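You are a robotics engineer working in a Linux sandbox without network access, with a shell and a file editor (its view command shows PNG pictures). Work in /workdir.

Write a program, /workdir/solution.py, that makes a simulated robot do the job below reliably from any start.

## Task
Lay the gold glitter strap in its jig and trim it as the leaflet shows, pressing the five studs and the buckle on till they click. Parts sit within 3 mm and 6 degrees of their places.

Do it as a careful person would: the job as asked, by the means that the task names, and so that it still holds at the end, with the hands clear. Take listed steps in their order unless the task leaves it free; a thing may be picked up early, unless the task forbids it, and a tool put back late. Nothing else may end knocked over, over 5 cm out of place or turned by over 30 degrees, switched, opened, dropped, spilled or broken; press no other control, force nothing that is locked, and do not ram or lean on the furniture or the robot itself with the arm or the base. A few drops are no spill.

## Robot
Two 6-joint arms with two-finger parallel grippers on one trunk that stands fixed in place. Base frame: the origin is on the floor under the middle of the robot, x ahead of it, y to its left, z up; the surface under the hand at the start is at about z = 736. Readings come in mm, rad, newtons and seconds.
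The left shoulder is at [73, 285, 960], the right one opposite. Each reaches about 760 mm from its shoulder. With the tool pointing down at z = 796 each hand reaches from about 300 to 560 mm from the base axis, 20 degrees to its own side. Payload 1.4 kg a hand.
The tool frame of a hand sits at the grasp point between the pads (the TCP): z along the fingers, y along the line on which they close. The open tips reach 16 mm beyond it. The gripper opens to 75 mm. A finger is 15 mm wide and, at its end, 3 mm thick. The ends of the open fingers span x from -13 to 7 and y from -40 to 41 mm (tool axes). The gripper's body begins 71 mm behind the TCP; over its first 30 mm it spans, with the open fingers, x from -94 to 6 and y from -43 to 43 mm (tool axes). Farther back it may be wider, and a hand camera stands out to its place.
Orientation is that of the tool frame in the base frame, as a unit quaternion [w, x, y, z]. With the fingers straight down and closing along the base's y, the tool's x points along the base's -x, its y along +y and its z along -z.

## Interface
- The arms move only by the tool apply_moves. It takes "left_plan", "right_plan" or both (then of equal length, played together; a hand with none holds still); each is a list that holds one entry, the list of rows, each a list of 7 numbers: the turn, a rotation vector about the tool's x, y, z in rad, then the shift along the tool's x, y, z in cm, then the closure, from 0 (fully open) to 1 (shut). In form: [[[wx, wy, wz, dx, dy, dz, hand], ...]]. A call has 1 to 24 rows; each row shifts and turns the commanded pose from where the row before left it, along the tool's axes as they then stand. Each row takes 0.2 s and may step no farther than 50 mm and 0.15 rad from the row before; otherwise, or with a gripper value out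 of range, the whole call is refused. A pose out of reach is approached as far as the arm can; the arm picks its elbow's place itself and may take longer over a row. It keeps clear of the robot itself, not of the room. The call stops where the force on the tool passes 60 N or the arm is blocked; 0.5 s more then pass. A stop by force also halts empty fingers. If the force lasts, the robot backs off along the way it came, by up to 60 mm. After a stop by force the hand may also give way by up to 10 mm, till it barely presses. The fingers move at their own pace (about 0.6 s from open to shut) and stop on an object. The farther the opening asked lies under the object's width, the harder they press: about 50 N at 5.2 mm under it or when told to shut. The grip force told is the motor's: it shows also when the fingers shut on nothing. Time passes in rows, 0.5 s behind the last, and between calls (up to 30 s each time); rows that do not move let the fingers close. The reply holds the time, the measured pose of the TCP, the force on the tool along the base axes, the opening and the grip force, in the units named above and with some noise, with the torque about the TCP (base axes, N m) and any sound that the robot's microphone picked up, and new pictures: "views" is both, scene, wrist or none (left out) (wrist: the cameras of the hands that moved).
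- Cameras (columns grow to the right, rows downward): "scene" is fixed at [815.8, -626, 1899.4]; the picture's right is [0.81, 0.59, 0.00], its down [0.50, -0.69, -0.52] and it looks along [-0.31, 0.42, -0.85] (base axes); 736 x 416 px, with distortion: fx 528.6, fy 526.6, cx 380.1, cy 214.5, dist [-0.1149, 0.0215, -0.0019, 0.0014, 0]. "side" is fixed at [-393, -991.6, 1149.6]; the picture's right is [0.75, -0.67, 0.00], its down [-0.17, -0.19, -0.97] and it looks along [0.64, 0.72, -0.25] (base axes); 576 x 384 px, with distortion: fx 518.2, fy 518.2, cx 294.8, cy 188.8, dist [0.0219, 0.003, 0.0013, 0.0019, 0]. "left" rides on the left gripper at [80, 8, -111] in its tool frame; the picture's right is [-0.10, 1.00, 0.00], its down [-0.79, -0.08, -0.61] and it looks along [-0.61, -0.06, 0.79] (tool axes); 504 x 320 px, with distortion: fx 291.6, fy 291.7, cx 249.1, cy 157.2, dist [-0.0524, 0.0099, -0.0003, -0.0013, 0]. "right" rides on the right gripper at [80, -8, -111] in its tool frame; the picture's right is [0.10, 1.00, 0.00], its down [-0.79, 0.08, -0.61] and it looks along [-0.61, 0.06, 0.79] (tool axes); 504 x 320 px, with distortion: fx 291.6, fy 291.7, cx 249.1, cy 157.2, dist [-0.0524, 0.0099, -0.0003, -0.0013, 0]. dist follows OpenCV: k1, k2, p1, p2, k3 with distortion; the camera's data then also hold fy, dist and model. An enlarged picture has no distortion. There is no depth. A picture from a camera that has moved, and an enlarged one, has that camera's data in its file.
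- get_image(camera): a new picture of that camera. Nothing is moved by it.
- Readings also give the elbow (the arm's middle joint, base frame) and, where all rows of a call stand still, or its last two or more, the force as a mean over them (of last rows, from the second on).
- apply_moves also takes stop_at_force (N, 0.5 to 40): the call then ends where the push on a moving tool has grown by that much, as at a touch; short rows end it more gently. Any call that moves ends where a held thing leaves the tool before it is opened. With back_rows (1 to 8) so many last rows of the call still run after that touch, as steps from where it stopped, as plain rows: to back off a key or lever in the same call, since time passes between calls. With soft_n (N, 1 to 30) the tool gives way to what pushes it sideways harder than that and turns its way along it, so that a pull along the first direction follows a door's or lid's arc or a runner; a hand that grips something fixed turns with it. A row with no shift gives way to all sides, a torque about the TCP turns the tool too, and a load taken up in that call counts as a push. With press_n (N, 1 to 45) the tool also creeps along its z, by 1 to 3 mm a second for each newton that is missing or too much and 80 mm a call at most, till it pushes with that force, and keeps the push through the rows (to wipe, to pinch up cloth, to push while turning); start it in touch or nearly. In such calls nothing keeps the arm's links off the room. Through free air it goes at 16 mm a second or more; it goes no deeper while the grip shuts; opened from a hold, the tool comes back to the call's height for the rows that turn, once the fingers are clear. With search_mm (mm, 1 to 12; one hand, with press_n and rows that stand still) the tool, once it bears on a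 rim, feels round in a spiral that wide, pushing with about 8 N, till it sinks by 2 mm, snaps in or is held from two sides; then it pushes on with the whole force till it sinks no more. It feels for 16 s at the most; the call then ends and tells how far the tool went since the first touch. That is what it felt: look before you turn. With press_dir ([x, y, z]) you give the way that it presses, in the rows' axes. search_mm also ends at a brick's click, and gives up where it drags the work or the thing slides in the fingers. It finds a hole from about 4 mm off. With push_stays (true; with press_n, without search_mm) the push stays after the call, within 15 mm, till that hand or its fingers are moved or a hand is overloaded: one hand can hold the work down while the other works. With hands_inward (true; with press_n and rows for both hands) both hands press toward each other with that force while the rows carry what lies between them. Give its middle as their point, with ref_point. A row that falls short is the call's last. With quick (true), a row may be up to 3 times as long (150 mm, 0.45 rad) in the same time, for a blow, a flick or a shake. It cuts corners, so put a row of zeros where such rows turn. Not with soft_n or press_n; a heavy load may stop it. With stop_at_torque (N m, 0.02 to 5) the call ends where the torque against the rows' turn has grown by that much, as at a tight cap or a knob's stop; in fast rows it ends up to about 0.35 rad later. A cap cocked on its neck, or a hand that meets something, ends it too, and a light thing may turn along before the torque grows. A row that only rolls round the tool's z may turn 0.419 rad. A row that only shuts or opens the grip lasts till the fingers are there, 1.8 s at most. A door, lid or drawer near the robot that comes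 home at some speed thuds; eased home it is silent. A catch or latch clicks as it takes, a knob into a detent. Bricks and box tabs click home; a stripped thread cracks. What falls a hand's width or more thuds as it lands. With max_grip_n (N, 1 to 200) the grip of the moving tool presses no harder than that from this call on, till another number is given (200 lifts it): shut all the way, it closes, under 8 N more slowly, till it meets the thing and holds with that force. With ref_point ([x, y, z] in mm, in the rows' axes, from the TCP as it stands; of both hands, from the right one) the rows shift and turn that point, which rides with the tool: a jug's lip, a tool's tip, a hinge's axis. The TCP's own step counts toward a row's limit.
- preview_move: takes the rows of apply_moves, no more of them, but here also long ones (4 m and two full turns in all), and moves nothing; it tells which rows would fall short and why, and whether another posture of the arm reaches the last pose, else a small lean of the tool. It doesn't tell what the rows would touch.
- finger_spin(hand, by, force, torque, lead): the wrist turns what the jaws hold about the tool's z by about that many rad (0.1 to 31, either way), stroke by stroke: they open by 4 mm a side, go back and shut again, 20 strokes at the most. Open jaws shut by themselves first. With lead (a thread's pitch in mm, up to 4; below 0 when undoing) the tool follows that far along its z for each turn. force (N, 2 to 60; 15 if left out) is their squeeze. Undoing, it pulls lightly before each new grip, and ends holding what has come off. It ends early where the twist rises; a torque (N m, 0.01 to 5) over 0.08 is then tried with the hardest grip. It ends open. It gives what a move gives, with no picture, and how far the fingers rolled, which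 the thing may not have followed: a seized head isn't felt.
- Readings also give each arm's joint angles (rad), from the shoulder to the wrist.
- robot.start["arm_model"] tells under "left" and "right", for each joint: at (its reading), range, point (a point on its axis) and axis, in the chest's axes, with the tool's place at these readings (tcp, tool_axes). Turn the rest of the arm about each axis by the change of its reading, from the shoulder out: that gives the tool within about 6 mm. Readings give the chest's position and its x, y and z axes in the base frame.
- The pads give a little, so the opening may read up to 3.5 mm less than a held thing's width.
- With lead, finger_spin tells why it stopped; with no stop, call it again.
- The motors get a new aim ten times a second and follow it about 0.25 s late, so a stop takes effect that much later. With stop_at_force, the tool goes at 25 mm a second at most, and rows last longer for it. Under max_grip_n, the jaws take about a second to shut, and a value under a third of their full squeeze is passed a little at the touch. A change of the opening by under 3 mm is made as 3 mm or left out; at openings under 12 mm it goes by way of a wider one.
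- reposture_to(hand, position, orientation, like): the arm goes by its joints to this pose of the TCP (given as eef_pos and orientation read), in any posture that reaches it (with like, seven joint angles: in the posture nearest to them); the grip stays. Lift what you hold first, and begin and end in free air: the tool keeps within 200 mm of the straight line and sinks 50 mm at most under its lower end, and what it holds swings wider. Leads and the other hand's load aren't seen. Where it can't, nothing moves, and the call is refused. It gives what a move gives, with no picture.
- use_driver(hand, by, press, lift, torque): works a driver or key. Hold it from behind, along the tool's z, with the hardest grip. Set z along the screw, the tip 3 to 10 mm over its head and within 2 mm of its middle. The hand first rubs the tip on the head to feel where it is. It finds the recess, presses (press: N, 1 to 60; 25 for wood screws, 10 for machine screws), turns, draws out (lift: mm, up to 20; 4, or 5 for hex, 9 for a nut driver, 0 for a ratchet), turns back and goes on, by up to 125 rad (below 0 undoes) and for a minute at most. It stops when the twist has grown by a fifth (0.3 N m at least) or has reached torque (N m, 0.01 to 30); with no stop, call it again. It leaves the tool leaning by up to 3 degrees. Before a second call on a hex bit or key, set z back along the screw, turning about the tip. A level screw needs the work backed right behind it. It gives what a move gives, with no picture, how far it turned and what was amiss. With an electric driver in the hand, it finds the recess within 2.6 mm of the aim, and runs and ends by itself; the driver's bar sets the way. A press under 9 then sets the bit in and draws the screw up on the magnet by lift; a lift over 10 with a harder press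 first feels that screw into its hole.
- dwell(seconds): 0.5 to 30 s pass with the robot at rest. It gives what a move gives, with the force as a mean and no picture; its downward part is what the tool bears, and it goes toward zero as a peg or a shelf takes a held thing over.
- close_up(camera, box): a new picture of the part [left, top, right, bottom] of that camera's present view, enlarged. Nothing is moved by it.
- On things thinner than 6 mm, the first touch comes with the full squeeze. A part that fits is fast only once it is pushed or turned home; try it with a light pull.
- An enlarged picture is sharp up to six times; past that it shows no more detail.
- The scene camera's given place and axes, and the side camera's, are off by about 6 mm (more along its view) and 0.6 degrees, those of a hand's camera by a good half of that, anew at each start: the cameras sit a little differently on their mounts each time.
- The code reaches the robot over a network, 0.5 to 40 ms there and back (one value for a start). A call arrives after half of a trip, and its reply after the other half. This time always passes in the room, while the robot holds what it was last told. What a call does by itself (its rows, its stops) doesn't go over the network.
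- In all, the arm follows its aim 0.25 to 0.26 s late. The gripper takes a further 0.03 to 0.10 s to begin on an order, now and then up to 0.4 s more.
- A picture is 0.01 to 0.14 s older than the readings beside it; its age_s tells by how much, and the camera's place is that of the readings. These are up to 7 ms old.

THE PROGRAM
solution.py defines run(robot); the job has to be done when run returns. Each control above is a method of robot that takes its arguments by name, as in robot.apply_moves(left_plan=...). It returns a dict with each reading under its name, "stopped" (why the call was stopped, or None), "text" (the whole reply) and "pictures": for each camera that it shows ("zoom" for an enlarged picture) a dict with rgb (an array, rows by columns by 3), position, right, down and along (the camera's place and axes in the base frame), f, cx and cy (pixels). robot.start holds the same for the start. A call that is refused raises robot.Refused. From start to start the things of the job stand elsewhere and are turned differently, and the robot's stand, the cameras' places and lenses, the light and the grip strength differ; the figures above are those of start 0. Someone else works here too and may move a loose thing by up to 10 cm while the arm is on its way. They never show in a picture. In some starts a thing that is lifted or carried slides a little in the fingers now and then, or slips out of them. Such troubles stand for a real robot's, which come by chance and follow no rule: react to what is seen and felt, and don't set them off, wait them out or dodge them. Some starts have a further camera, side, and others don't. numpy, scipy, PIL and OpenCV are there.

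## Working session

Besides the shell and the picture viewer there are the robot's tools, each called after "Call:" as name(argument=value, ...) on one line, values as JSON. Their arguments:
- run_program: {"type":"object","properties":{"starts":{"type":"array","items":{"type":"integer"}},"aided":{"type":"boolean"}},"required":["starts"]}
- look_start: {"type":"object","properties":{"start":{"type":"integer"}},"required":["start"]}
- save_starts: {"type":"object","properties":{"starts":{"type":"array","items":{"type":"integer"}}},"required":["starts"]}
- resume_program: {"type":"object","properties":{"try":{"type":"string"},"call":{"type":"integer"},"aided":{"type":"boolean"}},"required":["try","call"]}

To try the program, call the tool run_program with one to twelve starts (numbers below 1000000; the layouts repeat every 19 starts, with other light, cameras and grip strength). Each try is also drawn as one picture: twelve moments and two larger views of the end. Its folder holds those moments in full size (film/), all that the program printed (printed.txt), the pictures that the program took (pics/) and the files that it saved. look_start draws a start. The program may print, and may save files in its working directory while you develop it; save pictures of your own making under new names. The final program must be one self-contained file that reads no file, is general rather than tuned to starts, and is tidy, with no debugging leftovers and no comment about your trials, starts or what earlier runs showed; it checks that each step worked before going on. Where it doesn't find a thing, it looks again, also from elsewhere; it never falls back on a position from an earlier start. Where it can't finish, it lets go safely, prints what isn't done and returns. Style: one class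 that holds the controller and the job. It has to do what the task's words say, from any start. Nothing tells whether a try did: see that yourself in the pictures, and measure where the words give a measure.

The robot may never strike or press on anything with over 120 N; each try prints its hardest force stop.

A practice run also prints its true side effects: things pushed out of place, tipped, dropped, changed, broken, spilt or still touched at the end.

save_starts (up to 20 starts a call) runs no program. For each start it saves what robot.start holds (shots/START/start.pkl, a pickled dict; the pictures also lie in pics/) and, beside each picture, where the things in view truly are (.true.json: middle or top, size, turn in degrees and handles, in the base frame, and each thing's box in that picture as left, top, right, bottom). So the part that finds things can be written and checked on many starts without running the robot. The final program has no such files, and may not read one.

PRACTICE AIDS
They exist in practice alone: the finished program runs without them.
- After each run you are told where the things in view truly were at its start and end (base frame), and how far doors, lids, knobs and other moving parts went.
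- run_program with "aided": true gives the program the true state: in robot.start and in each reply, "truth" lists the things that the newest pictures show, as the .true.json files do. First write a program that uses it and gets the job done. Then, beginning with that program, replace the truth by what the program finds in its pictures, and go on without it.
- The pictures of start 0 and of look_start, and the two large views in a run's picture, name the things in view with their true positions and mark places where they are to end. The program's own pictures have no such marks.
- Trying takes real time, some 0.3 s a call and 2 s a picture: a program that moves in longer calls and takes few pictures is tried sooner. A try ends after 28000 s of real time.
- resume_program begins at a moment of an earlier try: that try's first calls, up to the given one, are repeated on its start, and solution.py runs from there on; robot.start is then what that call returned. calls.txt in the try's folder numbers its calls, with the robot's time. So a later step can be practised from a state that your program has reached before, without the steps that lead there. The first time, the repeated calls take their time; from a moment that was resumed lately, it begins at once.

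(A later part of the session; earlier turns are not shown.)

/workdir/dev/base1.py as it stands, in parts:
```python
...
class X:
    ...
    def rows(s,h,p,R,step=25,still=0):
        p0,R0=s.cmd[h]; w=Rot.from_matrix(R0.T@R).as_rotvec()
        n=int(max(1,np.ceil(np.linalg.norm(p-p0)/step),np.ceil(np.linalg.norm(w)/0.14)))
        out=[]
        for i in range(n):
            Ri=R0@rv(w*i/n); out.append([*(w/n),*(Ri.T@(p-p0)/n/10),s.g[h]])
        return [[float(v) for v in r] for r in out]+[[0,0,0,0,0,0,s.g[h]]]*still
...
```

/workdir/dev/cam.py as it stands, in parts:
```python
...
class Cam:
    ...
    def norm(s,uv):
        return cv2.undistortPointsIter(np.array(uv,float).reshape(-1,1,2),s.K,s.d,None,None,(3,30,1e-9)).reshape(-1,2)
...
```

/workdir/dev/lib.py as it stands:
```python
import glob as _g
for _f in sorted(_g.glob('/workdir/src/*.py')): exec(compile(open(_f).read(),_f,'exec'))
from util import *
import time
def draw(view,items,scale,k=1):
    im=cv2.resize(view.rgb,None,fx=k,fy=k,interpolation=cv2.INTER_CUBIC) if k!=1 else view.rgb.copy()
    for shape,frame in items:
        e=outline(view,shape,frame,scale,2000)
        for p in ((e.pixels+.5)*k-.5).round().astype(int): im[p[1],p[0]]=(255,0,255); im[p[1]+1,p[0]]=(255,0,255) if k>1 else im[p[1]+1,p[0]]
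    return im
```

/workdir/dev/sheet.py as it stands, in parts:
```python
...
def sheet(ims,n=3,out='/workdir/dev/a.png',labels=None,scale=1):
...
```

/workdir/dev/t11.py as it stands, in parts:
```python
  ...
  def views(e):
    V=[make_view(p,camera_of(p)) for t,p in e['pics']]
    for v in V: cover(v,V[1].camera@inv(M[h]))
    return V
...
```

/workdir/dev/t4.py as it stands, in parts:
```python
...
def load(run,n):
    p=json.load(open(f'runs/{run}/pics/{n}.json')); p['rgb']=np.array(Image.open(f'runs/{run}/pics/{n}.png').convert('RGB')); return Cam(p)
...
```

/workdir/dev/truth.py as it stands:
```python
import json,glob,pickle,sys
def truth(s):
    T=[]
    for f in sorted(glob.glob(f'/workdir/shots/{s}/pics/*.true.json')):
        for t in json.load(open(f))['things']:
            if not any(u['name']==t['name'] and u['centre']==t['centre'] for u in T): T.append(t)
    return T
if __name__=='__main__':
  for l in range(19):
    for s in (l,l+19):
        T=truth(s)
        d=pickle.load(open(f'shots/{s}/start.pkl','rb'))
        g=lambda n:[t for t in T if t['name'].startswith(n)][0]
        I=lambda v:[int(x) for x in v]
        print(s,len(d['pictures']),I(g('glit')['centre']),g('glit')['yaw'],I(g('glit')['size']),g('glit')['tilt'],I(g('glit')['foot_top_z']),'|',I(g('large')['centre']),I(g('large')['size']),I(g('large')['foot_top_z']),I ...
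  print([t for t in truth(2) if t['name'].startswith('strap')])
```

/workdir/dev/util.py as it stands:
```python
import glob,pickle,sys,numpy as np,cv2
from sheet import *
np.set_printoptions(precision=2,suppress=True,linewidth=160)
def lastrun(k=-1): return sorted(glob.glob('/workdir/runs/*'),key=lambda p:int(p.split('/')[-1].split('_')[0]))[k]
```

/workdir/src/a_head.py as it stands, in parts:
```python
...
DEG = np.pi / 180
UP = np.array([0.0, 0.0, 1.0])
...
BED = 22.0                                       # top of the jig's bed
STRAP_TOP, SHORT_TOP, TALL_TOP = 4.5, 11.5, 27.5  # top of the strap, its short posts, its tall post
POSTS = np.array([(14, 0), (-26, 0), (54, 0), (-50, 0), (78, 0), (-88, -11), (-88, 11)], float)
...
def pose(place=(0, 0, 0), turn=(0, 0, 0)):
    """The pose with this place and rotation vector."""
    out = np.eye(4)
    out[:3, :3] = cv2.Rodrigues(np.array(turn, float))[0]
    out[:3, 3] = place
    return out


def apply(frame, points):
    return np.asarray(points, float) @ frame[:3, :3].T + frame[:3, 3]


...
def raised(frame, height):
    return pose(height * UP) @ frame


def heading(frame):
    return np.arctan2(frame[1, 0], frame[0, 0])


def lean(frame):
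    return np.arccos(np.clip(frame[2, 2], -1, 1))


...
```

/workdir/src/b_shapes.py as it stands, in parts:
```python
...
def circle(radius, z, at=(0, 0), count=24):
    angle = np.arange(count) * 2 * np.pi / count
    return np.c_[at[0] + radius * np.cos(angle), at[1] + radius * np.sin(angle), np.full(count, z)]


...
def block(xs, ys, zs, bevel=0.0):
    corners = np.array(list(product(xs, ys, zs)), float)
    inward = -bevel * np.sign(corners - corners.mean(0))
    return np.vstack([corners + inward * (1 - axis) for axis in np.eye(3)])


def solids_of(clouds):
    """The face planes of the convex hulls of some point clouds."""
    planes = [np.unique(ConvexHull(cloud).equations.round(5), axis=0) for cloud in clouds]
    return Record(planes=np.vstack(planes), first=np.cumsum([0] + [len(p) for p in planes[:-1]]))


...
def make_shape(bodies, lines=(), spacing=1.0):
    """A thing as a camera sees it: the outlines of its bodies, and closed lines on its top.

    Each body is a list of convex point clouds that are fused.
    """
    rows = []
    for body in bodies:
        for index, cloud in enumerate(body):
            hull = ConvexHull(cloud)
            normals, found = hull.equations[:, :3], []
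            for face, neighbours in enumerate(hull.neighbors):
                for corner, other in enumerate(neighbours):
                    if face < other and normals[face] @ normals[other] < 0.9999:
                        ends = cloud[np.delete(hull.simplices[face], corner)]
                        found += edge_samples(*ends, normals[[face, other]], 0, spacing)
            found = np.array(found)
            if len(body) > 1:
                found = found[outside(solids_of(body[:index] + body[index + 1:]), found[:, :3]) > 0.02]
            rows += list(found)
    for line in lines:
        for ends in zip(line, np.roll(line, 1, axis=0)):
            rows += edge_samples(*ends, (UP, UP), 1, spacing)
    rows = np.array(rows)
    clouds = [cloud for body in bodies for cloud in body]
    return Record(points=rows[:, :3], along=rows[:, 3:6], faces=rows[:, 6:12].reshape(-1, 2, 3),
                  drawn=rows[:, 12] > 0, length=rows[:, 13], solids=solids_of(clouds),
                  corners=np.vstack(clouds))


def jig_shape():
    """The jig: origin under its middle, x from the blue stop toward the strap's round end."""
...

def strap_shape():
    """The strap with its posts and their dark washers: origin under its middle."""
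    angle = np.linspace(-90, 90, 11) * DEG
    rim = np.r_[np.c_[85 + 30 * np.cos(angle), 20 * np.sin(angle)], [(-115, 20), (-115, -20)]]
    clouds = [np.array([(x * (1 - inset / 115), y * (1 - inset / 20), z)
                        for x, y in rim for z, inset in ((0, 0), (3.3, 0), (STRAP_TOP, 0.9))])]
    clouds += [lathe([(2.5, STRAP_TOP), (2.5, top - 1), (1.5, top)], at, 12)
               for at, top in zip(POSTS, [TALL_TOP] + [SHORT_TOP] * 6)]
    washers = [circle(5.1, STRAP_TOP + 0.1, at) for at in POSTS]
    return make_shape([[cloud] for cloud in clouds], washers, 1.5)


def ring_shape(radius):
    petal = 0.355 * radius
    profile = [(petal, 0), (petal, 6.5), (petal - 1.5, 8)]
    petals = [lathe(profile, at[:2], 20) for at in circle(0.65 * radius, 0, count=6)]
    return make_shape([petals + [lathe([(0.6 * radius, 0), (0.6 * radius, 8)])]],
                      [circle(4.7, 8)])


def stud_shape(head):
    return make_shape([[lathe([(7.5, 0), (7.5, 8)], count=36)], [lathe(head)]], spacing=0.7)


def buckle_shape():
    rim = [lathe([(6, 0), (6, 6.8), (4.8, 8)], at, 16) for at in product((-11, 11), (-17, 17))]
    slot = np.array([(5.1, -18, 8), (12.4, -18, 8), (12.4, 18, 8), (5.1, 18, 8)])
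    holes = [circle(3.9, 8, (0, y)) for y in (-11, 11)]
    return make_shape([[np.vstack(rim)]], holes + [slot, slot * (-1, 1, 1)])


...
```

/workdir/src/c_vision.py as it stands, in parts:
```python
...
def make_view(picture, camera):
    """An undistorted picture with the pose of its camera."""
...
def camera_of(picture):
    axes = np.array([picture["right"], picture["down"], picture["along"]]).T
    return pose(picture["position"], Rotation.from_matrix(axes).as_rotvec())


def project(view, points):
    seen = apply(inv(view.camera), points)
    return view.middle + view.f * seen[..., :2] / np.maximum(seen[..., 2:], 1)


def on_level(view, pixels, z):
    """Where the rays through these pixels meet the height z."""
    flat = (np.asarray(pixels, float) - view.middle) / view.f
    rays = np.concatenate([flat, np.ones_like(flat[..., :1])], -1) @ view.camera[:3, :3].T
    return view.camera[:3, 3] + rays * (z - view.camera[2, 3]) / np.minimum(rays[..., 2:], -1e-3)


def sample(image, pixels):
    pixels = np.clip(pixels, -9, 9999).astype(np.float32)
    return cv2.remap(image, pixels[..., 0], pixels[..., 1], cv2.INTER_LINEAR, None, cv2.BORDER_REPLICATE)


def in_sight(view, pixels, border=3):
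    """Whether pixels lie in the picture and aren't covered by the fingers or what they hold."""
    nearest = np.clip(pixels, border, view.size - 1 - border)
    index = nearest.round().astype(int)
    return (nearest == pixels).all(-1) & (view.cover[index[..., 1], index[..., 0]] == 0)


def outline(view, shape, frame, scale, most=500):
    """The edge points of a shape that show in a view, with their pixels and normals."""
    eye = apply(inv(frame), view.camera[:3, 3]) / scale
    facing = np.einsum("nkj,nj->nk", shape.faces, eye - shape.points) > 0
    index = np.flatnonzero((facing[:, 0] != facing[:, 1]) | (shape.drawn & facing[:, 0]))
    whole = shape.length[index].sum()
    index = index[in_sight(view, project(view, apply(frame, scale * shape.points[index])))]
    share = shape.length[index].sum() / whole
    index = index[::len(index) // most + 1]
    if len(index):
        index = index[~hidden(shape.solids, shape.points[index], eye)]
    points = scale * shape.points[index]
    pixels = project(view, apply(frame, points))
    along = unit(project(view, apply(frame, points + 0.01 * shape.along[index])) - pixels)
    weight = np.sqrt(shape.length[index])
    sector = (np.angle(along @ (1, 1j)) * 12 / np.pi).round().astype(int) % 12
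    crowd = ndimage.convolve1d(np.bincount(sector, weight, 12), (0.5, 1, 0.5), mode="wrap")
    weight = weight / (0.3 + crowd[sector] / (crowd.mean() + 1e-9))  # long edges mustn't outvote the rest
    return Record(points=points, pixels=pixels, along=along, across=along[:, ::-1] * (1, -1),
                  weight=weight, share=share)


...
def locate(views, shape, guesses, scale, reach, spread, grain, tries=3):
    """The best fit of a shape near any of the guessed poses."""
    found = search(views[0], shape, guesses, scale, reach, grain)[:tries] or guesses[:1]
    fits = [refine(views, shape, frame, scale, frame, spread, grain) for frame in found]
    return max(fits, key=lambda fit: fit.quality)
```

```bash
cd /workdir && python3 - <<'E'
s=open('src/c_vision.py').read()
s=s.replace('''def in_sight(view''','''def plan_view(views, low, high, pixel):
    """The table between two corners, put together from views of one place as if seen straight down."""
    eye = views[0].camera[:3, 3]
    xs, ys = np.arange(low[0], high[0], pixel), np.arange(high[1], low[1], -pixel)
    ground = np.dstack([*np.meshgrid(xs, ys), np.zeros((len(ys), len(xs)))])
    rgb, cover = np.zeros(ground.shape, np.uint8), np.ones(ground.shape[:2], np.uint8)
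    for view in views:
        pixels = project(view, ground)
        shown = in_sight(view, pixels, 1)
        rgb[shown], cover[shown] = sample(view.rgb, pixels)[shown], 0
    plan = make_view(dict(rgb=rgb, f=eye[2] / pixel, cx=(eye[0] - xs[0]) / pixel, cy=(ys[0] - eye[1]) / pixel),
                     pose(eye, (np.pi, 0, 0)))
    plan.cover = cover
    return plan


def in_sight(view''')
open('src/c_vision.py','w').write(s)
E
cat > dev/t14.py <<'E'
from lib import *
from truth import truth
J=jig_shape(); out={}; ims=[]
for s in range(19):
    P,T=pickle.load(open(glob.glob(f'runs/01[12]_start{s}/log.pkl')[0],'rb')); T=truth(s); t0=time.time()
    z=[t for t in T if 'large' in t['name']][0]['foot_top_z'][0]; sc=T[0]['size'][0]/230
    V=[make_view(p,raised(camera_of(p),-z)) for p in P]
    v=plan_view(V,(150,-560),(800,560),1.5); rgb=v.rgb.astype(float)
    lab,n=ndimage.label((rgb[...,2]>1.5*rgb[...,0])&(rgb[...,2]>1.15*rgb[...,1])&(rgb[...,2]>50)); F=[]
    for i in range(1,n+1):
        yx=np.argwhere(lab==i)
        if not 60<len(yx)<1200: continue
        p=on_level(v,yx.mean(0)[::-1],22); c=v.camera[:3,3]
        G=[pose(c+(p-c)*k,a*DEG*UP)@pose((122,0,-22)) for a in range(0,360,2) for k in (.95,1,1.05)]
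        F.append(locate([v],J,G,1,10,[40]*3+[.002,.002,.1],2.,4))
    if not F: print(s,'none'); ims.append(v.rgb[::2,::2]); continue
    f=max(F,key=lambda f:f.quality); k=c[2]/(c[2]-f.frame[2,3]); F0=pose(c+(f.frame[:3,3]-c)*k,heading(f.frame)*UP)
    print(s,[round(x.quality,2) for x in F],round(k,3),round(sc,3),F0[:2,3].round(),round(heading(F0)/DEG),(c-F0[:3,3]).round(),round(time.time()-t0,1))
    out[s]=(raised(F0,z),sc)
    V=[make_view(p,inv(raised(F0,z))@camera_of(p)) for p in P]
    ims.append(plan_view(V,(-460,-220),(460,400),2).rgb)
pickle.dump(out,open('dev/jigs2.pkl','wb')); sheet(ims,4)
E
python3 dev/t14.py
```

```text
0 [np.float64(0.47), np.float64(0.24)] 1.064 1.057 [499. -63.] -98 [ 317. -563. 1164.] 1.2
1 [np.float64(0.55), np.float64(0.18), np.float64(0.1)] 1.059 1.026 [530. 183.] -99 [-330.  566.  678.] 1.7
2 [np.float64(0.17), np.float64(0.5)] 1.004 0.983 [494. 103.] -93 [ 513. -629.  697.] 1.2
3 [np.float64(0.12), np.float64(0.45), np.float64(0.21), np.float64(0.13), np.float64(0.19), np.float64(0.22), np.float64(0.13)] 0.941 0.943 [ 496. -142.] -96 [-285.  -20. 1059.] 3.6
4 [np.float64(0.43)] 1.029 1.03 [446.  36.] -101 [ 297.  190. 1053.] 0.8
5 [np.float64(0.42)] 1.018 1.026 [507. -62.] -85 [  93. -216.  998.] 0.8
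6 [np.float64(0.13), np.float64(0.1), np.float64(0.04), np.float64(0.52)] 1.0 1.0 [ 472. -102.] -99 [ 405. -486.  640.] 2.0
7 [np.float64(0.44), np.float64(0.24)] 0.977 0.948 [473.  56.] -95 [ 127. -302.  972.] 1.1
8 [np.float64(0.19), np.float64(0.43), np.float64(0.1)] 0.988 0.987 [348. -22.] -96 [-356. -684.  579.] 1.6
9 [np.float64(0.49)] 0.995 0.974 [433. 207.] -82 [ 426. -456.  746.] 0.8
10 [np.float64(0.45), np.float64(0.13), np.float64(0.18), np.float64(0.21)] 1.044 1.026 [367.  37.] -84 [ 467. -244.  844.] 1.9
11 [np.float64(0.1), np.float64(0.56), np.float64(0.18)] 1.01 1.0 [375. -19.] -89 [-334.   45.  985.] 1.6
12 [np.float64(0.45)] 0.968 0.943 [474.  99.] -78 [ 511. -239.  761.] 0.7
13 [np.float64(0.11), np.float64(0.54)] 0.934 0.926 [394. -32.] -86 [  98. -796.  608.] 1.1
14 [np.float64(0.56), np.float64(0.2), np.float64(0.2), np.float64(0.18)] 0.932 0.926 [510.   4.] -97 [529. 152. 765.] 1.9
15 [np.float64(0.16), np.float64(0.12), np.float64(0.49)] 1.081 1.078 [411.  92.] -57 [ -48. -476.  997.] 1.5
16 [np.float64(0.52), np.float64(0.17), np.float64(0.13), np.float64(0.19), np.float64(0.16)] 0.919 0.926 [474. -85.] -93 [-355.  -48. 1045.] 2.4
17 [np.float64(0.12), np.float64(0.48), np.float64(0.16)] 1.025 1.004 [493. 111.] -90 [-403. -364. 1019.] 1.5
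18 [np.float64(0.16), np.float64(0.42), np.float64(0.17), np.float64(0.17)] 0.994 0.983 [378.  53.] -76 [ -54. -421.  994.] 2.0
```

View /workdir/dev/a.png

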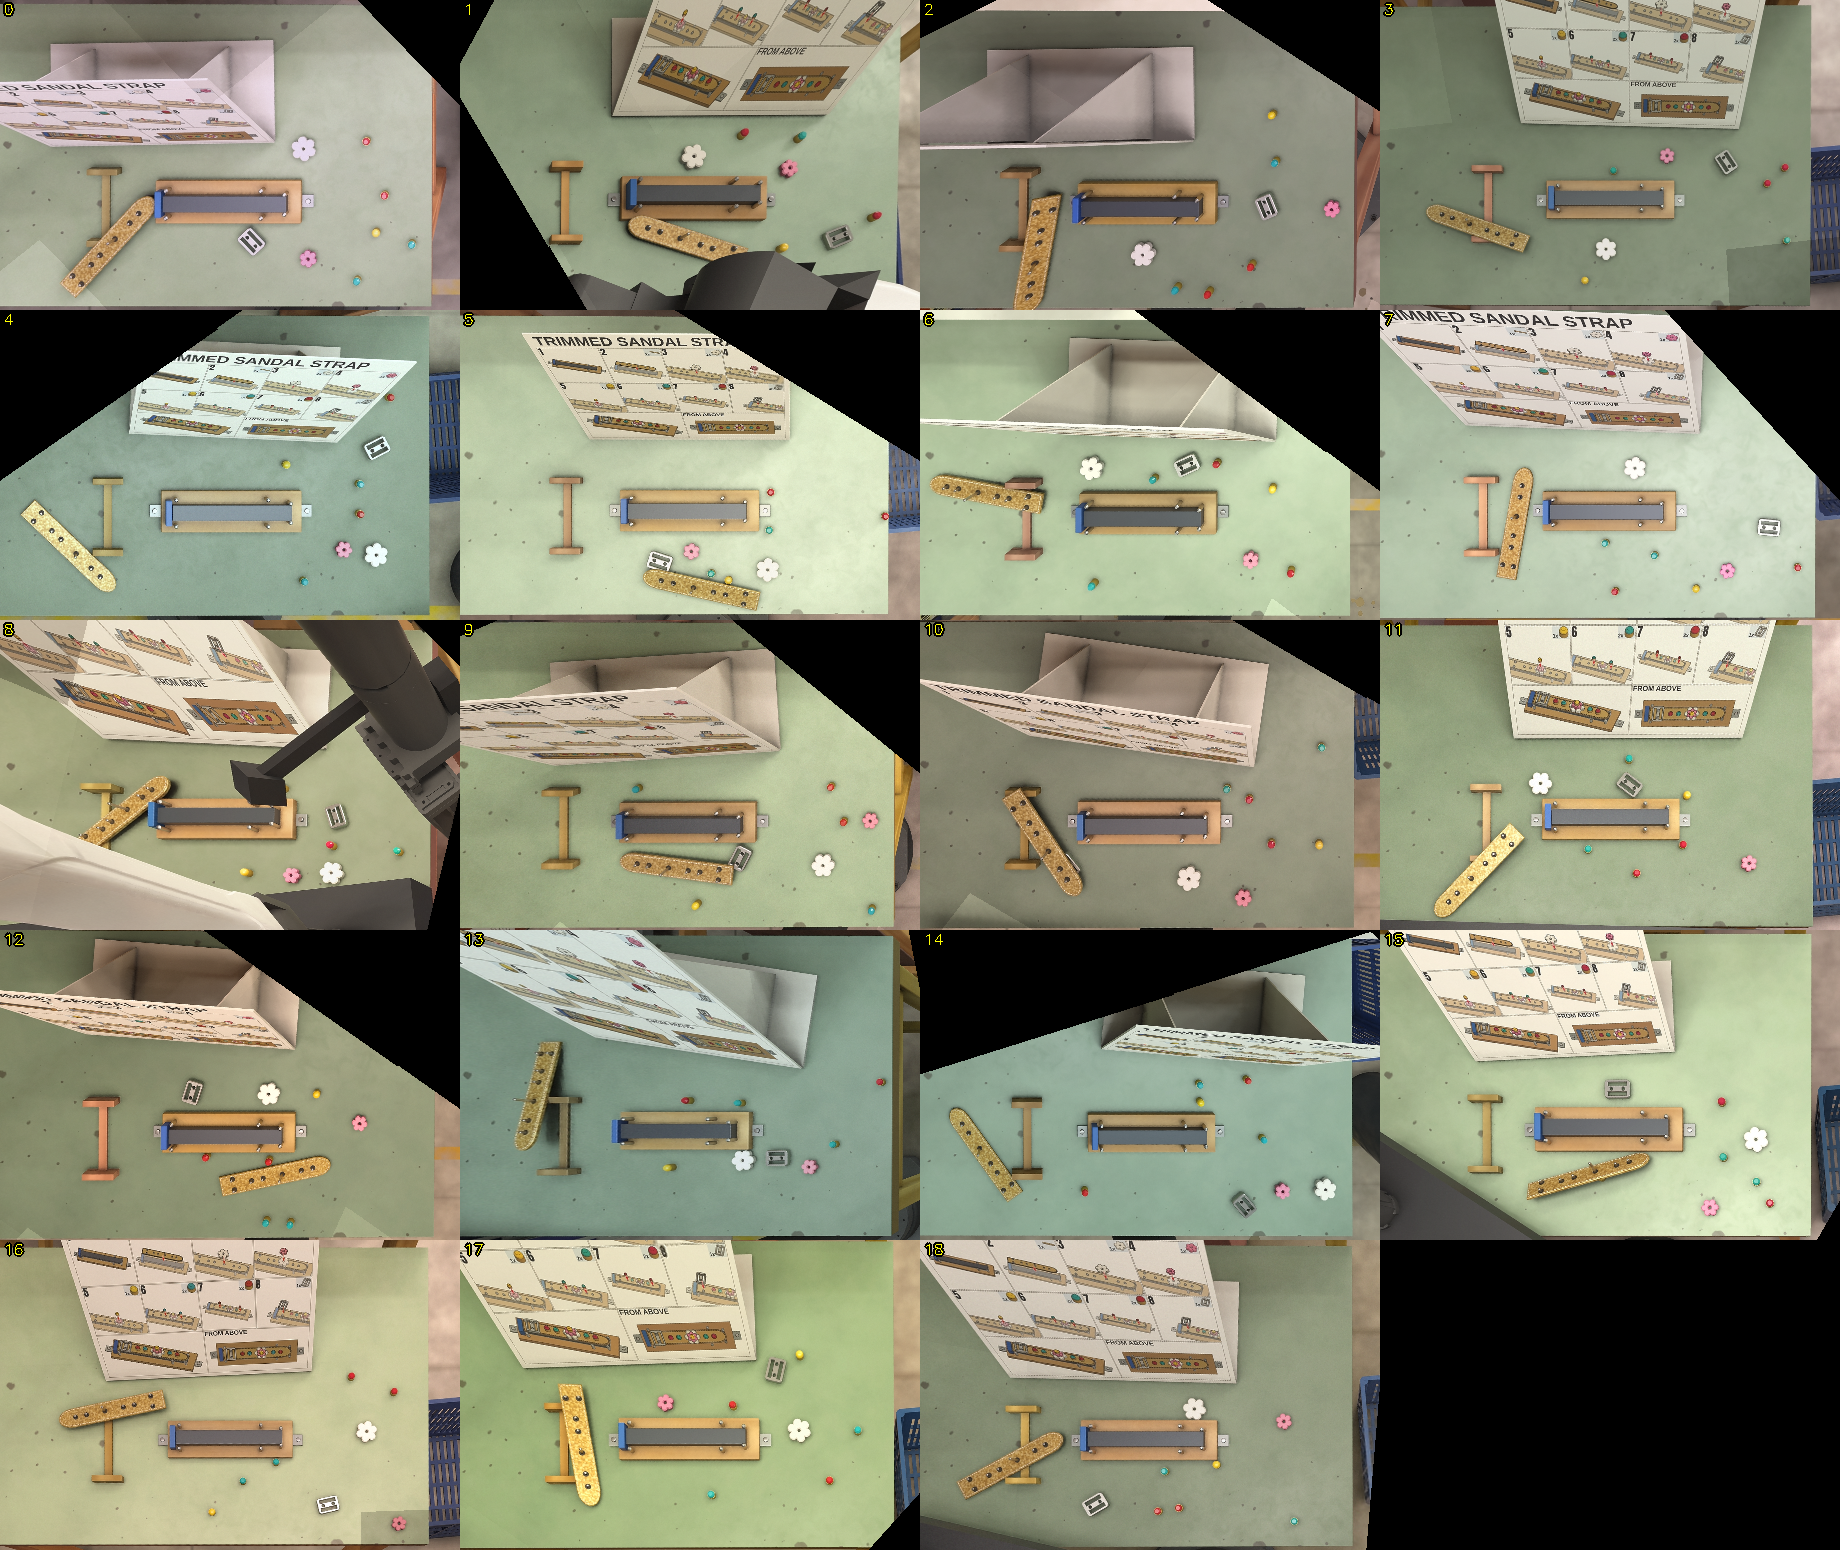

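```bash
cd /workdir
cat > dev/t15.py <<'E'
from lib import *
from truth import truth
import json
JP=pickle.load(open('dev/jigs2.pkl','rb')); rows=[]; R={}
for s in range(19):
    P,_=pickle.load(open(glob.glob(f'runs/01[12]_start{s}/log.pkl')[0],'rb')); T=truth(s); F,sc=JP[s]
    print([ (t['size'],round(sc,2)) for t in T+truth(s+19) if 'leaf' in t['name']][:1],end='')
    V=[make_view(p,inv(F)@camera_of(p)) for p in P]; row=[]
    for n in ('large','small','yellow','teal','red','trim'):
        t=[t for t in T if t['name'].startswith(n)][0]; c=apply(inv(F),t['centre'])
        row.append(plan_view(V,c[:2]-35,c[:2]+34.9,.7).rgb[:100,:100])
    rows.append(np.vstack(row))
sheet(rows,19)
E
python3 dev/t15.py
```

```text
[][][([402.0, 184.0, 254.0], 0.98)][][([415.0, 190.0, 262.0], 1.03)][][([418.0, 192.0, 264.0], 1.0)][][([440.0, 202.0, 278.0], 0.99)][([438.0, 201.0, 277.0], 0.97)][([442.0, 203.0, 279.0], 1.03)][([450.0, 207.0, 285.0], 1.0)][([404.0, 185.0, 255.0], 0.94)][([411.0, 189.0, 260.0], 0.93)][][([395.0, 181.0, 250.0], 1.08)][([413.0, 189.0, 261.0], 0.93)][([451.0, 207.0, 285.0], 1.0)][([443.0, 203.0, 280.0], 0.98)]
```

View /workdir/dev/a.png

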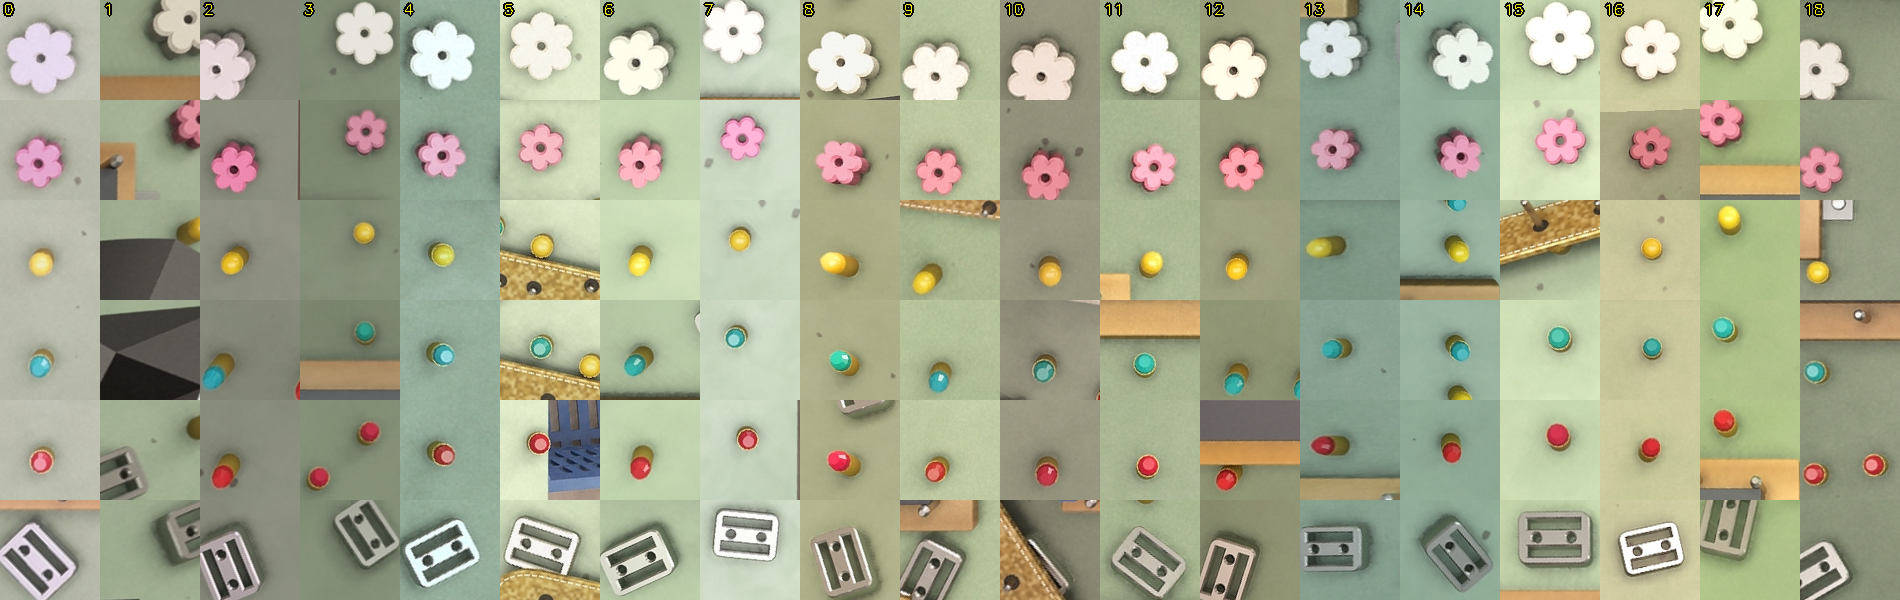

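```bash
cd /workdir && cat > dev/t15.py <<'E'
from lib import *
from truth import truth
JP=pickle.load(open('dev/jigs2.pkl','rb')); rows=[]; R={}
JW=[(6.9,8),(6.4,10.4),(3.7,13)]
S=dict(large=(ring_shape(23),circle(14,8),range(0,60,10)),small=(ring_shape(16),circle(9.5,8),range(0,60,15)),yellow=(stud_shape([(7.25,8),(6.4,10.6),(4.2,12.8)]),circle(4.5,11.5),[0]),teal=(stud_shape(JW),circle(4.5,11.5),[0]),red=(stud_shape(JW),circle(4.5,11.5),[0]),trim=(buckle_shape(),np.array([(x,y,8) for x in (-14.5,14.5) for y in range(-15,16,5)]),range(0,180,8)))
for s in range(19):
    P,_=pickle.load(open(glob.glob(f'runs/01[12]_start{s}/log.pkl')[0],'rb')); T=truth(s); F,sc=JP[s]
    V=[make_view(p,inv(F)@camera_of(p)) for p in P]; row=[]
    for n in S:
        t=[t for t in T if t['name'].startswith(n)][0]; c=apply(inv(F),t['centre'])
        v=plan_view(V,c[:2]-60,c[:2]+59.9,.7); sh,skin,yaws=S[n]
        f=locate([v],sh,[pose([*c[:2],0],a*DEG*UP) for a in yaws],sc,36,[9,9,.5,.01,.01,.3],.8)
        t=np.log(v.rgb+30.); rel=np.median(sample(t.astype(np.float32),project(v,apply(f.frame,sc*skin))[None])[0],0)-np.median(t.reshape(-1,3),0)
        R.setdefault(n,[]).append([f.quality,rel.mean(),rel[0]-rel[1],rel[1]-rel[2]])
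        row.append(draw(v,[(sh,f.frame)],sc)[35:135,35:135])
    rows.append(np.vstack(row))
for n in R: print(n); print(np.array(R[n]).T)
sheet(rows,19)
E
python3 dev/t15.py
```

```text
large
[[ 0.4   0.4   0.5   0.41  0.38  0.37  0.41  0.41  0.47  0.4   0.49  0.43  0.51  0.39  0.42  0.48  0.36  0.45  0.38]
 [ 0.17  0.32  0.47  0.49  0.42  0.1   0.33  0.19  0.37  0.28  0.43  0.42  0.46  0.41  0.36  0.2   0.25  0.32  0.41]
 [ 0.05  0.08  0.08  0.08  0.08  0.05  0.08  0.05  0.01  0.07  0.06  0.07  0.02  0.1   0.12  0.06  0.01  0.08  0.04]
 [-0.14 -0.08 -0.12 -0.12 -0.11 -0.1  -0.1  -0.08 -0.19 -0.15 -0.1  -0.2  -0.12 -0.1  -0.07 -0.18 -0.17 -0.2  -0.13]]
small
[[ 0.37  0.43  0.45  0.31  0.4   0.41  0.39  0.47  0.43  0.46  0.39  0.44  0.46  0.4   0.43  0.57  0.33  0.47  0.39]
 [ 0.09  0.06  0.23  0.27  0.25  0.08  0.07  0.04  0.22  0.07  0.2   0.21  0.26  0.21  0.17  0.02  0.05  0.19  0.22]
 [ 0.28  0.44  0.49  0.4   0.33  0.22  0.37  0.36  0.29  0.39  0.42  0.32  0.4   0.37  0.47  0.33  0.43  0.45  0.4 ]
 [-0.25 -0.23 -0.3  -0.27 -0.2  -0.17 -0.23 -0.25 -0.28 -0.23 -0.2  -0.24 -0.25 -0.18 -0.24 -0.27 -0.23 -0.4  -0.24]]
yellow
[[ 0.66  0.63  0.7   0.57  0.52  0.4   0.73  0.72  0.65  0.66  0.73  0.72  0.69  0.62  0.61  0.24  0.44  0.72  0.54]
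 [ 0.    0.32 -0.06  0.04 -0.05 -0.21 -0.14 -0.25  0.19 -0.09  0.05  0.05 -0.07  0.06 -0.15 -0.44 -0.24  0.07 -0.01]
 [ 0.1   0.13  0.17  0.2   0.13  0.14  0.15  0.19  0.07  0.16  0.19  0.13  0.2   0.17  0.19  0.23  0.18  0.13  0.18]
 [ 0.46  0.55  1.05  0.79  0.73  0.68  0.71  0.81  0.31  0.79  0.59  0.59  1.07  0.57  0.96  0.28  0.86  0.52  0.9 ]]
teal
[[ 0.52  0.11  0.72  0.29  0.58  0.43  0.6   0.6   0.58  0.64  0.63  0.43  0.74  0.55  0.7   0.4   0.35  0.56  0.49]
 [-0.18 -0.31 -0.13 -0.21 -0.23 -0.18 -0.32 -0.38 -0.12 -0.27 -0.16 -0.22 -0.11 -0.23 -0.16 -0.44 -0.45 -0.2  -0.11]
 [-0.58 -0.   -0.83 -0.76 -0.63  0.1  -0.7  -0.64 -0.84 -0.64 -0.58 -0.96 -0.78 -0.74  0.2  -0.8  -0.92 -0.81 -0.73]
 [-0.11  0.01 -0.16 -0.06 -0.11  0.71 -0.12 -0.08 -0.03 -0.2  -0.05 -0.13 -0.15 -0.08  1.   -0.06 -0.16 -0.2  -0.14]]
red
[[ 0.62  0.79  0.79  0.36  0.69  0.46  0.66  0.65  0.66  0.72  0.77  0.56  0.62  0.62  0.64  0.58  0.49  0.69  0.61]
 [-0.33 -0.51 -0.4  -0.41 -0.47 -0.56 -0.54 -0.57 -0.28 -0.46 -0.37 -0.5  -0.3  -0.43 -0.47 -0.61 -0.7  -0.45 -0.32]
 [ 0.69  0.87  1.    1.09  0.86  0.9   0.88  0.89  0.96  0.79  0.92  1.23  1.03  0.84  0.98  1.1   1.11  1.05  0.96]
 [-0.19 -0.2  -0.14 -0.36 -0.06 -0.06 -0.16 -0.17 -0.37 -0.06 -0.28 -0.36 -0.24 -0.17 -0.06 -0.43 -0.23 -0.22 -0.19]]
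trim
[[ 0.35  0.29  0.34  0.43  0.42  0.41  0.44  0.48  0.35  0.36  0.16  0.33  0.42  0.39  0.41  0.38  0.4   0.5   0.45]
 [ 0.23 -0.11  0.2   0.24  0.39  0.22  0.2   0.16 -0.06  0.06  0.12  0.15  0.32  0.07 -0.08 -0.03  0.26  0.01  0.42]
 [ 0.04  0.1   0.08  0.07  0.06  0.02  0.07  0.05  0.08  0.02  0.16  0.09  0.12  0.11  0.12  0.03 -0.01  0.13  0.07]
 [-0.15 -0.08 -0.11 -0.1  -0.09 -0.12 -0.1  -0.08 -0.1  -0.14  0.16 -0.15 -0.12 -0.07 -0.08 -0.11 -0.2  -0.16 -0.12]]
```

```bash
cd /workdir && python3 - <<'E'
s=open('src/b_shapes.py').read()
s=s.replace('''solids=solids_of(clouds),
                  corners=np.vstack(clouds))''','''solids=solids_of(clouds), clouds=clouds)''')
s=s.replace('''def strap_shape():''','''def rest_shape():
    """The wooden rest beside the jig: a bar between two cross pieces."""
    clouds = [block((-33, 33), (y - 7, y + 7), (0, 18)) for y in (-72, 72)]
    return make_shape([[cloud] for cloud in clouds + [block((-8, 8), (-65, 65), (0, 16))]], spacing=3)


def leaflet_shape():
    """The leaning leaflet on its foot plate: origin under the middle of its lower edge."""
    board = apply(pose(turn=(-30 * DEG, 0, 0)), block((-210, 210), (-3, 0), (0, 304)))
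    return make_shape([[board], [block((-210, 210), (0, 190), (0, 3))]], spacing=6)


def strap_shape():''')
open('src/b_shapes.py','w').write(s)
s=open('src/c_vision.py').read()
s=s.replace('''def outline(view''','''def cover(view, clouds, margin):
    """Mark what these convex point clouds hide in a view, and a margin round it."""
    for cloud in clouds:
        rim = cv2.convexHull(np.clip(project(view, cloud), -3e4, 3e4).astype(np.int32))
        width = 2 * margin * view.f / norm(cloud - view.camera[:3, 3], axis=1).mean()
        cv2.fillConvexPoly(view.cover, rim, 1)
        cv2.polylines(view.cover, [rim], True, 1, int(width) + 1)


def outline(view''')
open('src/c_vision.py','w').write(s)
E
cat > src/c2_find.py <<'E'
# ---------------------------------------------------------------- finding things

def level_poses(places, yaws):
    return [pose(place, yaw * DEG * UP) for place in places for yaw in yaws]


def tints(plan):
    """Lightness, redness and yellowness of each pixel, counted from those of the table."""
    red, green, blue = np.log(cv2.blur(plan.rgb, (3, 3)).astype(np.float32) + 30).transpose(2, 0, 1)
    tint = np.dstack([(red + green + blue) / 3, red - green, green - blue])
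    table = (plan.cover == 0) & (np.abs(tint[..., 1] + 0.08) < 0.12) & (np.abs(tint[..., 2] - 0.16) < 0.15)
    return tint - np.median(tint[table if table.any() else ~table][::7], 0)


def roughness(plan, size):
    """How strongly the lightness changes within about so many pixels."""
    grey = cv2.GaussianBlur(plan.tones.mean(2), (0, 0), 0.7)
    return np.abs(grey - cv2.medianBlur(grey, 5)) if size < 3 else np.abs(grey - cv2.blur(grey, (size, size)))


def has_tint(tint, kind):
    return ((tint > kind.tint[:, 0]) & (tint < kind.tint[:, 1])).all(-1)


def peaks(image, size, count):
    """The pixels of the highest local maxima of an image that is smoothed over this size."""
    small = cv2.GaussianBlur(cv2.blur(image.astype(np.float32), (3, 3))[::3, ::3], (0, 0), size / 3)
    rows, columns = np.nonzero((small == ndimage.maximum_filter(small, int(size) | 3))
                               & (small > max(0.03, 0.15 * small.max())))
    return 3 * np.c_[columns, rows][np.argsort(-small[rows, columns])[:count]]


def spot_jig(plan, slack):
    """The fits of the jig, at its nominal size, with its stop on any blue patch."""
    red, green, blue = plan.rgb.astype(float).transpose(2, 0, 1)
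    eye, shape, fits = plan.camera[:3, 3], jig_shape(), []
    for pixel in peaks((blue > 1.5 * red) & (blue > 1.15 * green) & (blue > 50), 6, 400):
        stop = on_level(plan, pixel, BED)
        ring = sample(plan.rgb, project(plan, stop + circle(50, -12, count=72))[None])[0].astype(float)
        if (ring[:, 0] > 1.25 * ring[:, 2]).mean() < 0.06 or (ring[:, 1] > ring[:, 2]).mean() < 0.6:
            continue  # neither the wooden plate nor the table lies round it
        guesses = level_poses([eye + (stop - eye) * depth for depth in (1, 0.95, 1.05)], range(0, 360, 2))
        fits.append(locate([plan], shape, [guess @ pose((122, 0, -BED)) for guess in guesses], 1, 10,
                           (40, 40, 40, slack, slack, 0.1), 2, 4))
    return fits


def spot_strap(plan, kind, scale):
    """The fits of the strap to the largest patches of gold glitter."""
    glitter = has_tint(tints(plan), kind) * (plan.cover == 0) * np.minimum(roughness(plan, 1), 0.02)
    glitter = cv2.GaussianBlur(glitter, (0, 0), 7 / PLAN_PIXEL)
    patches, count = ndimage.label(glitter > 0.55 * glitter.max())
    fits = []
    for label in 1 + np.argsort(-np.bincount(patches.ravel())[1:])[:2]:
        points = on_level(plan, np.argwhere(patches == label)[:, ::-1], 12)
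        if len(points) * PLAN_PIXEL ** 2 < 1200:
            continue
        middle = points.mean(0)
        axis = np.linalg.eigh(np.cov(points.T))[1][:, -1]
        unseen = np.clip(230 * scale - np.ptp(points @ axis), 0, 120)
        for yaw in np.arctan2(axis[1], axis[0]) / DEG + np.array([0, 180]):
            guesses = [guess @ pose(turn=(roll * DEG, pitch * DEG, 0)) @ pose(-STRAP_TOP * UP)
                       for guess in level_poses([middle], yaw + np.arange(-6, 7, 1.5))
                       for roll in (0, -17, 17, -34, 34) for pitch in (0, -6, 6)]
            fits.append(locate([plan], kind.shape, guesses, scale, 15 + unseen / 2,
                               (20, 20, 10, 0.2, 0.08, 0.1), 1.6, 6))
    return fits


def spot_small(plan, kind, scale):
    """The fits of a ring, stud or buckle to the patches that have its colour."""
    tinted = has_tint(tints(plan), kind) & (plan.cover == 0)
    edges = cv2.blur(roughness(plan, 9), (7, 7)) > 0.025
    fits = []
    for pixel in peaks(tinted & edges, 0.6 * kind.radius / PLAN_PIXEL, 8):
        place = on_level(plan, pixel, 9) * (1, 1, 0)
        fit = locate([plan], kind.shape, level_poses([place], np.arange(0, 360 / kind.symmetry, 10)), scale,
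                     kind.radius, (9, 9, 3, 0.03, 0.03, 0.3), 0.9)
        fit.quality *= tinted_share(plan, tinted, kind, fit.frame, scale) ** 0.5 * min(1, 1.5 * fit.share)
        fits.append(fit)
    return fits


def tinted_share(view, tinted, kind, frame, scale):
    """The share of a part's top that has its colour."""
    return sample(tinted.astype(np.float32), project(view, apply(frame, scale * kind.skin))[None]).mean()


E
git init -q . 2>/dev/null; mv src/c2_find.py src/d_find.py; mv src/d_arm.py src/e_arm.py
cat > src/f_kinds.py <<'E'
# ---------------------------------------------------------------- the kinds of parts

def make_kind(shape, radius, symmetry, widths, tint, skin, grip_at=(0, 0, 1.8)):
    """A kind of part. widths: its width between the jaws for each yaw of the hand, in degrees."""
    return Record(shape=shape, radius=radius, symmetry=symmetry, widths=widths, tint=np.array(tint),
                  skin=skin, grip_at=np.array(grip_at, float))


def make_parts():
    """The parts in the leaflet's order, with their seats and how far they slide down into them."""
    def ring(radius, tint):
        return make_kind(ring_shape(radius), radius, 6, {0: 1.84 * radius}, tint, circle(0.6 * radius, 8))

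    def stud(head, tint):
        return make_kind(stud_shape(head), 7.5, 36, {0: 15}, tint, circle(4.5, 11.5))

    jewel = [(6.9, 8), (6.4, 10.4), (3.7, 13)]
    strap = make_kind(strap_shape(), 115, 1, dict.fromkeys(range(0, 360, 10), 5),
                      [(-0.8, 0.7), (0.02, 0.4), (0.05, 2)], None, (*POSTS[0], 10))
    white = ring(23, [(0.05, 2), (-0.06, 0.18), (-0.32, -0.02)])
    pink = ring(16, [(-0.15, 2), (0.17, 0.65), (-0.55, -0.08)])
    yellow = stud([(7.25, 8), (6.4, 10.6), (4.2, 12.8)], [(-0.5, 2), (-0.02, 0.3), (0.3, 3)])
    teal = stud(jewel, [(-0.9, 0.4), (-3, -0.25), (-0.4, 0.15)])
    red = stud(jewel, [(-1.1, -0.08), (0.55, 3), (-0.6, 0.1)])
    buckle = make_kind(buckle_shape(), 26, 2, {0: 46, 90: 34}, [(-0.4, 2), (-0.06, 0.2), (-0.32, -0.02)],
                       np.array(list(product((-14.5, 14.5), range(-15, 16, 5), [8]))))
    steps = [("strap", strap, (0, 0, BED), 0, 4),
             ("large white ring", white, (*POSTS[0], STRAP_TOP), 0, 23),
             ("small pink ring", pink, (*POSTS[0], STRAP_TOP + 8), 30, 15),
             ("yellow stud", yellow, (*POSTS[0], STRAP_TOP + 16), 0, 7),
             ("first teal stud", teal, (*POSTS[1], STRAP_TOP), 0, 7),
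             ("second teal stud", teal, (*POSTS[2], STRAP_TOP), 0, 7),
             ("first red stud", red, (*POSTS[3], STRAP_TOP), 0, 7),
             ("second red stud", red, (*POSTS[4], STRAP_TOP), 0, 7),
             ("buckle", buckle, (*POSTS[5:].mean(0), STRAP_TOP), 0, 7)]
    return [Record(name=name, kind=kind, place=np.array(place, float), yaw=yaw * DEG, slide=slide,
                   clicks=index > 2, frame=None, seated=False)
            for index, (name, kind, place, yaw, slide) in enumerate(steps)]


E
sed -i 's/^UP = .*/&\nPLAN_PIXEL = 0.7                                 # size of a pixel in a plan of the table/' src/a_head.py
cat > dev/t16.py <<'E'
from lib import *
from truth import truth
parts=make_parts(); ims=[]; LS=leaflet_shape(); RS=rest_shape(); J=jig_shape()
for s in map(int,sys.argv[1:]):
    P,_=pickle.load(open(glob.glob(f'runs/01[12]_start{s}/log.pkl')[0],'rb')); T=truth(s); t0=time.time()
    V=[make_view(p,raised(camera_of(p),-739)) for p in P]
    plan=plan_view(V,(150,-450),(750,500),1.5); F=spot_jig(plan,.002); f=max(F,key=lambda f:f.quality)
    c=plan.camera[:3,3]; sc=T[0]['size'][0]/230; F0=pose(c+(f.frame[:3,3]-c)*sc,heading(f.frame)*UP)
    for v in V: v.camera=inv(F0)@v.camera
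    plan=plan_view(V,(-460,-220),(420,400),2.5)
    lf,ls=max([(locate([plan],LS,level_poses([(-30,145,0)],range(-12,13,2)),k,110,(50,50,.5,.005,.002,.1),3),k) for k in (.94,.98,1.02,1.06)],key=lambda e:e[0].quality)
    rs=locate([plan],RS,[pose((-250,-5,0))],sc,30,(50,50,.5,.002,.002,.02),2.5)
    plan=plan_view(V,(-460,-220),(420,300),PLAN_PIXEL); cover(plan,[apply(lf.frame,ls*c) for c in LS.clouds],3)
    print(s,len(F),f'{f.quality:.2f} leaf {lf.quality:.2f}',ls,f'rest {rs.quality:.2f}',rs.frame[:2,3].round(),end=' ')
    items=[(RS,rs.frame)]
    for p in [parts[i] for i in (0,1,2,3,4,6,8)]:
        F=sorted((spot_strap if p.name=='strap' else spot_small)(plan,p.kind,sc),key=lambda f:-f.quality); n=2 if 'first' in p.name else 1
        print('|',*[f'{f.quality:.2f}'[1:] for f in F[:n+1]],end=' '); items+=[(p.kind.shape,f.frame) for f in F[:n]]
        if p.name=='strap' and F: print('yaw',round((heading(F0@F[0].frame)/DEG-T[0]['yaw']+180)%360-180),'lean',round(lean(F[0].frame)/DEG),T[0]['tilt'],end=' ')
        else:
            for f in F[:n]:
                t=min(T,key=lambda t:norm((F0@f.frame)[:2,3]-t['centre'][:2])); key=[w for w in ('large','small','yellow','teal','red','buckle') if w in p.name][0]
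                if key not in t['name'] or norm((F0@f.frame)[:2,3]-t['centre'][:2])>40: print('X',end='')
    print(round(time.time()-t0))
    plan.cover[:]=0; plan.rgb=draw(plan,[(LS,lf.frame)],ls); im=draw(plan,items,sc); m=cv2.dilate((im==(255,0,255)).all(2).astype(np.uint8),np.ones((3,3)))>0; im[m]=(255,0,255)
    ims.append(cv2.resize(im,None,fx=.36,fy=.36,interpolation=cv2.INTER_AREA))
sheet(ims,4)
E
python3 dev/t16.py $(seq 0 18)
```

```text
0 1 0.47 leaf 0.73 1.06 rest 0.21 [-236.  -14.] | .48 .22 yaw 0 lean 2 0 | .37 .10 | .33 .00 | .55 .14 | .51 .48 | .48 .42 | .35 .11 5
1 3 0.55 leaf 0.67 0.98 rest 0.20 [-243.   -9.] | .43 .32 yaw 0 lean 7 6 | .45 .05 | .37 | .46 .12 | .47 | .53 .52 .00 | .44 .13 5
2 1 0.50 leaf 0.54 0.94 rest 0.28 [-245.  -10.] | .51 .26 yaw -1 lean 33 32 | .44 .16 | .38 | .51 .24 | .59 .53 | .66 .62 .00 | .30 .15 5
3 3 0.45 leaf 0.73 1.06 rest 0.31 [-244.   -9.] | .51 .19 yaw -1 lean 14 14 | .44 .08 | .32 .10 | .59 | .35 .30 | .43 .38 | .45 .14 5
4 2 0.44 leaf 0.54 0.98 rest 0.39 [-246.  -12.] | .52 .27 yaw 0 lean 2 0 | .39 .11 | .41 | .53 .12 | .59 .58 | .60 .58 | .50 .11 5
5 3 0.41 leaf 0.60 0.94 rest 0.27 [-246.   -5.] | .59 .27 yaw 0 lean 13 14 | .31 .09 | .49 | .46 .21 | .46 .37 | .52 .40 | .40 .11 5
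6 3 0.52 leaf 0.45 0.98 rest 0.22 [-244.   -9.] | .50 .21 yaw 0 lean 1 1 | .41 .08 | .41 | .73 .17 | .61 .60 | .68 .64 | .46 .13 5
7 3 0.44 leaf 0.49 1.06 rest 0.40 [-246.  -10.] | .59 .25 yaw 0 lean 2 0 | .36 .12 | .38 | .50 .20 | .48 .46 | .57 .53 | .44 .10 5
8 3 0.43 leaf 0.50 1.06 rest 0.18 [-244.  -14.] | .41 .31 yaw 0 lean 3 3 | .50 .10 | .43 | .50 .17 | .57 | .54 .00 X| .37 .16 6
9 1 0.49 leaf 0.52 1.02 rest 0.41 [-246.   -9.] | .54 .27 yaw 0 lean 4 4 | .36 .05 | .33 .06 | .48 .14 | .52 .47 | .63 .61 .07 | .40 .11 5
10 2 0.46 leaf 0.54 1.06 rest 0.18 [-237.   -4.] | .49 .28 yaw 1 lean 1 3 | .43 .06 | .36 | .69 .15 | .58 .49 | .64 .62 | .12 .09 X5
11 3 0.55 leaf 0.69 1.06 rest 0.22 [-242.  -13.] | .52 .34 yaw 0 lean 5 8 | .39 .06 | .38 .04 | .67 .09 | .39 .39 | .54 .51 | .30 .12 5
12 1 0.45 leaf 0.49 1.06 rest 0.31 [-246.   -8.] | .60 .28 yaw 0 lean 1 0 | .35 .10 | .37 | .51 .18 | .58 .57 | .64 .47 .00 | .43 .10 4
13 1 0.54 leaf 0.78 0.98 rest 0.36 [-245.  -13.] | .25 .23 yaw 161 lean 33 8 | .42 .09 | .40 | .56 .21 | .52 .50 | .60 .53 | .41 .10 4
14 1 0.55 leaf 0.33 1.06 rest 0.52 [-244.   -6.] | .63 .27 yaw 0 lean 0 0 | .45 .06 | .43 | .21 .20 X| .57 .52 | .61 .60 .00 | .42 .12 4
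15 4 0.49 leaf 0.67 0.94 rest 0.27 [-235.  -21.] | .50 .22 yaw 0 lean 33 34 | .47 .04 | .57 | .15 .13 X| .42 .38 | .57 .44 | .43 .11 5
16 3 0.52 leaf 0.64 0.98 rest 0.38 [-243.  -14.] | .55 .26 yaw 0 lean 1 0 | .43 .11 | .37 | .48 .13 | .40 .39 | .55 .54 | .45 .11 5
17 4 0.48 leaf 0.65 1.06 rest 0.27 [-238.  -10.] | .55 .23 yaw -1 lean 22 22 | .41 .04 | .39 .00 | .66 .16 | .41 .28 | .54 .48 .00 | .46 .08 5
18 3 0.42 leaf 0.72 1.06 rest 0.22 [-240.  -10.] | .50 .24 yaw 1 lean 1 2 | .34 .09 | .37 | .45 .18 | .43 .20 | .56 .50 | .44 .10 5
```

```bash
cd /workdir && sed -i 's/fx=.36,fy=.36/fx=.6,fy=.6/; s/sheet(ims,4)/sheet(ims,2)/' dev/t16.py && python3 dev/t16.py 13 14 18 6 >/dev/null
```

```text
(no output)
```

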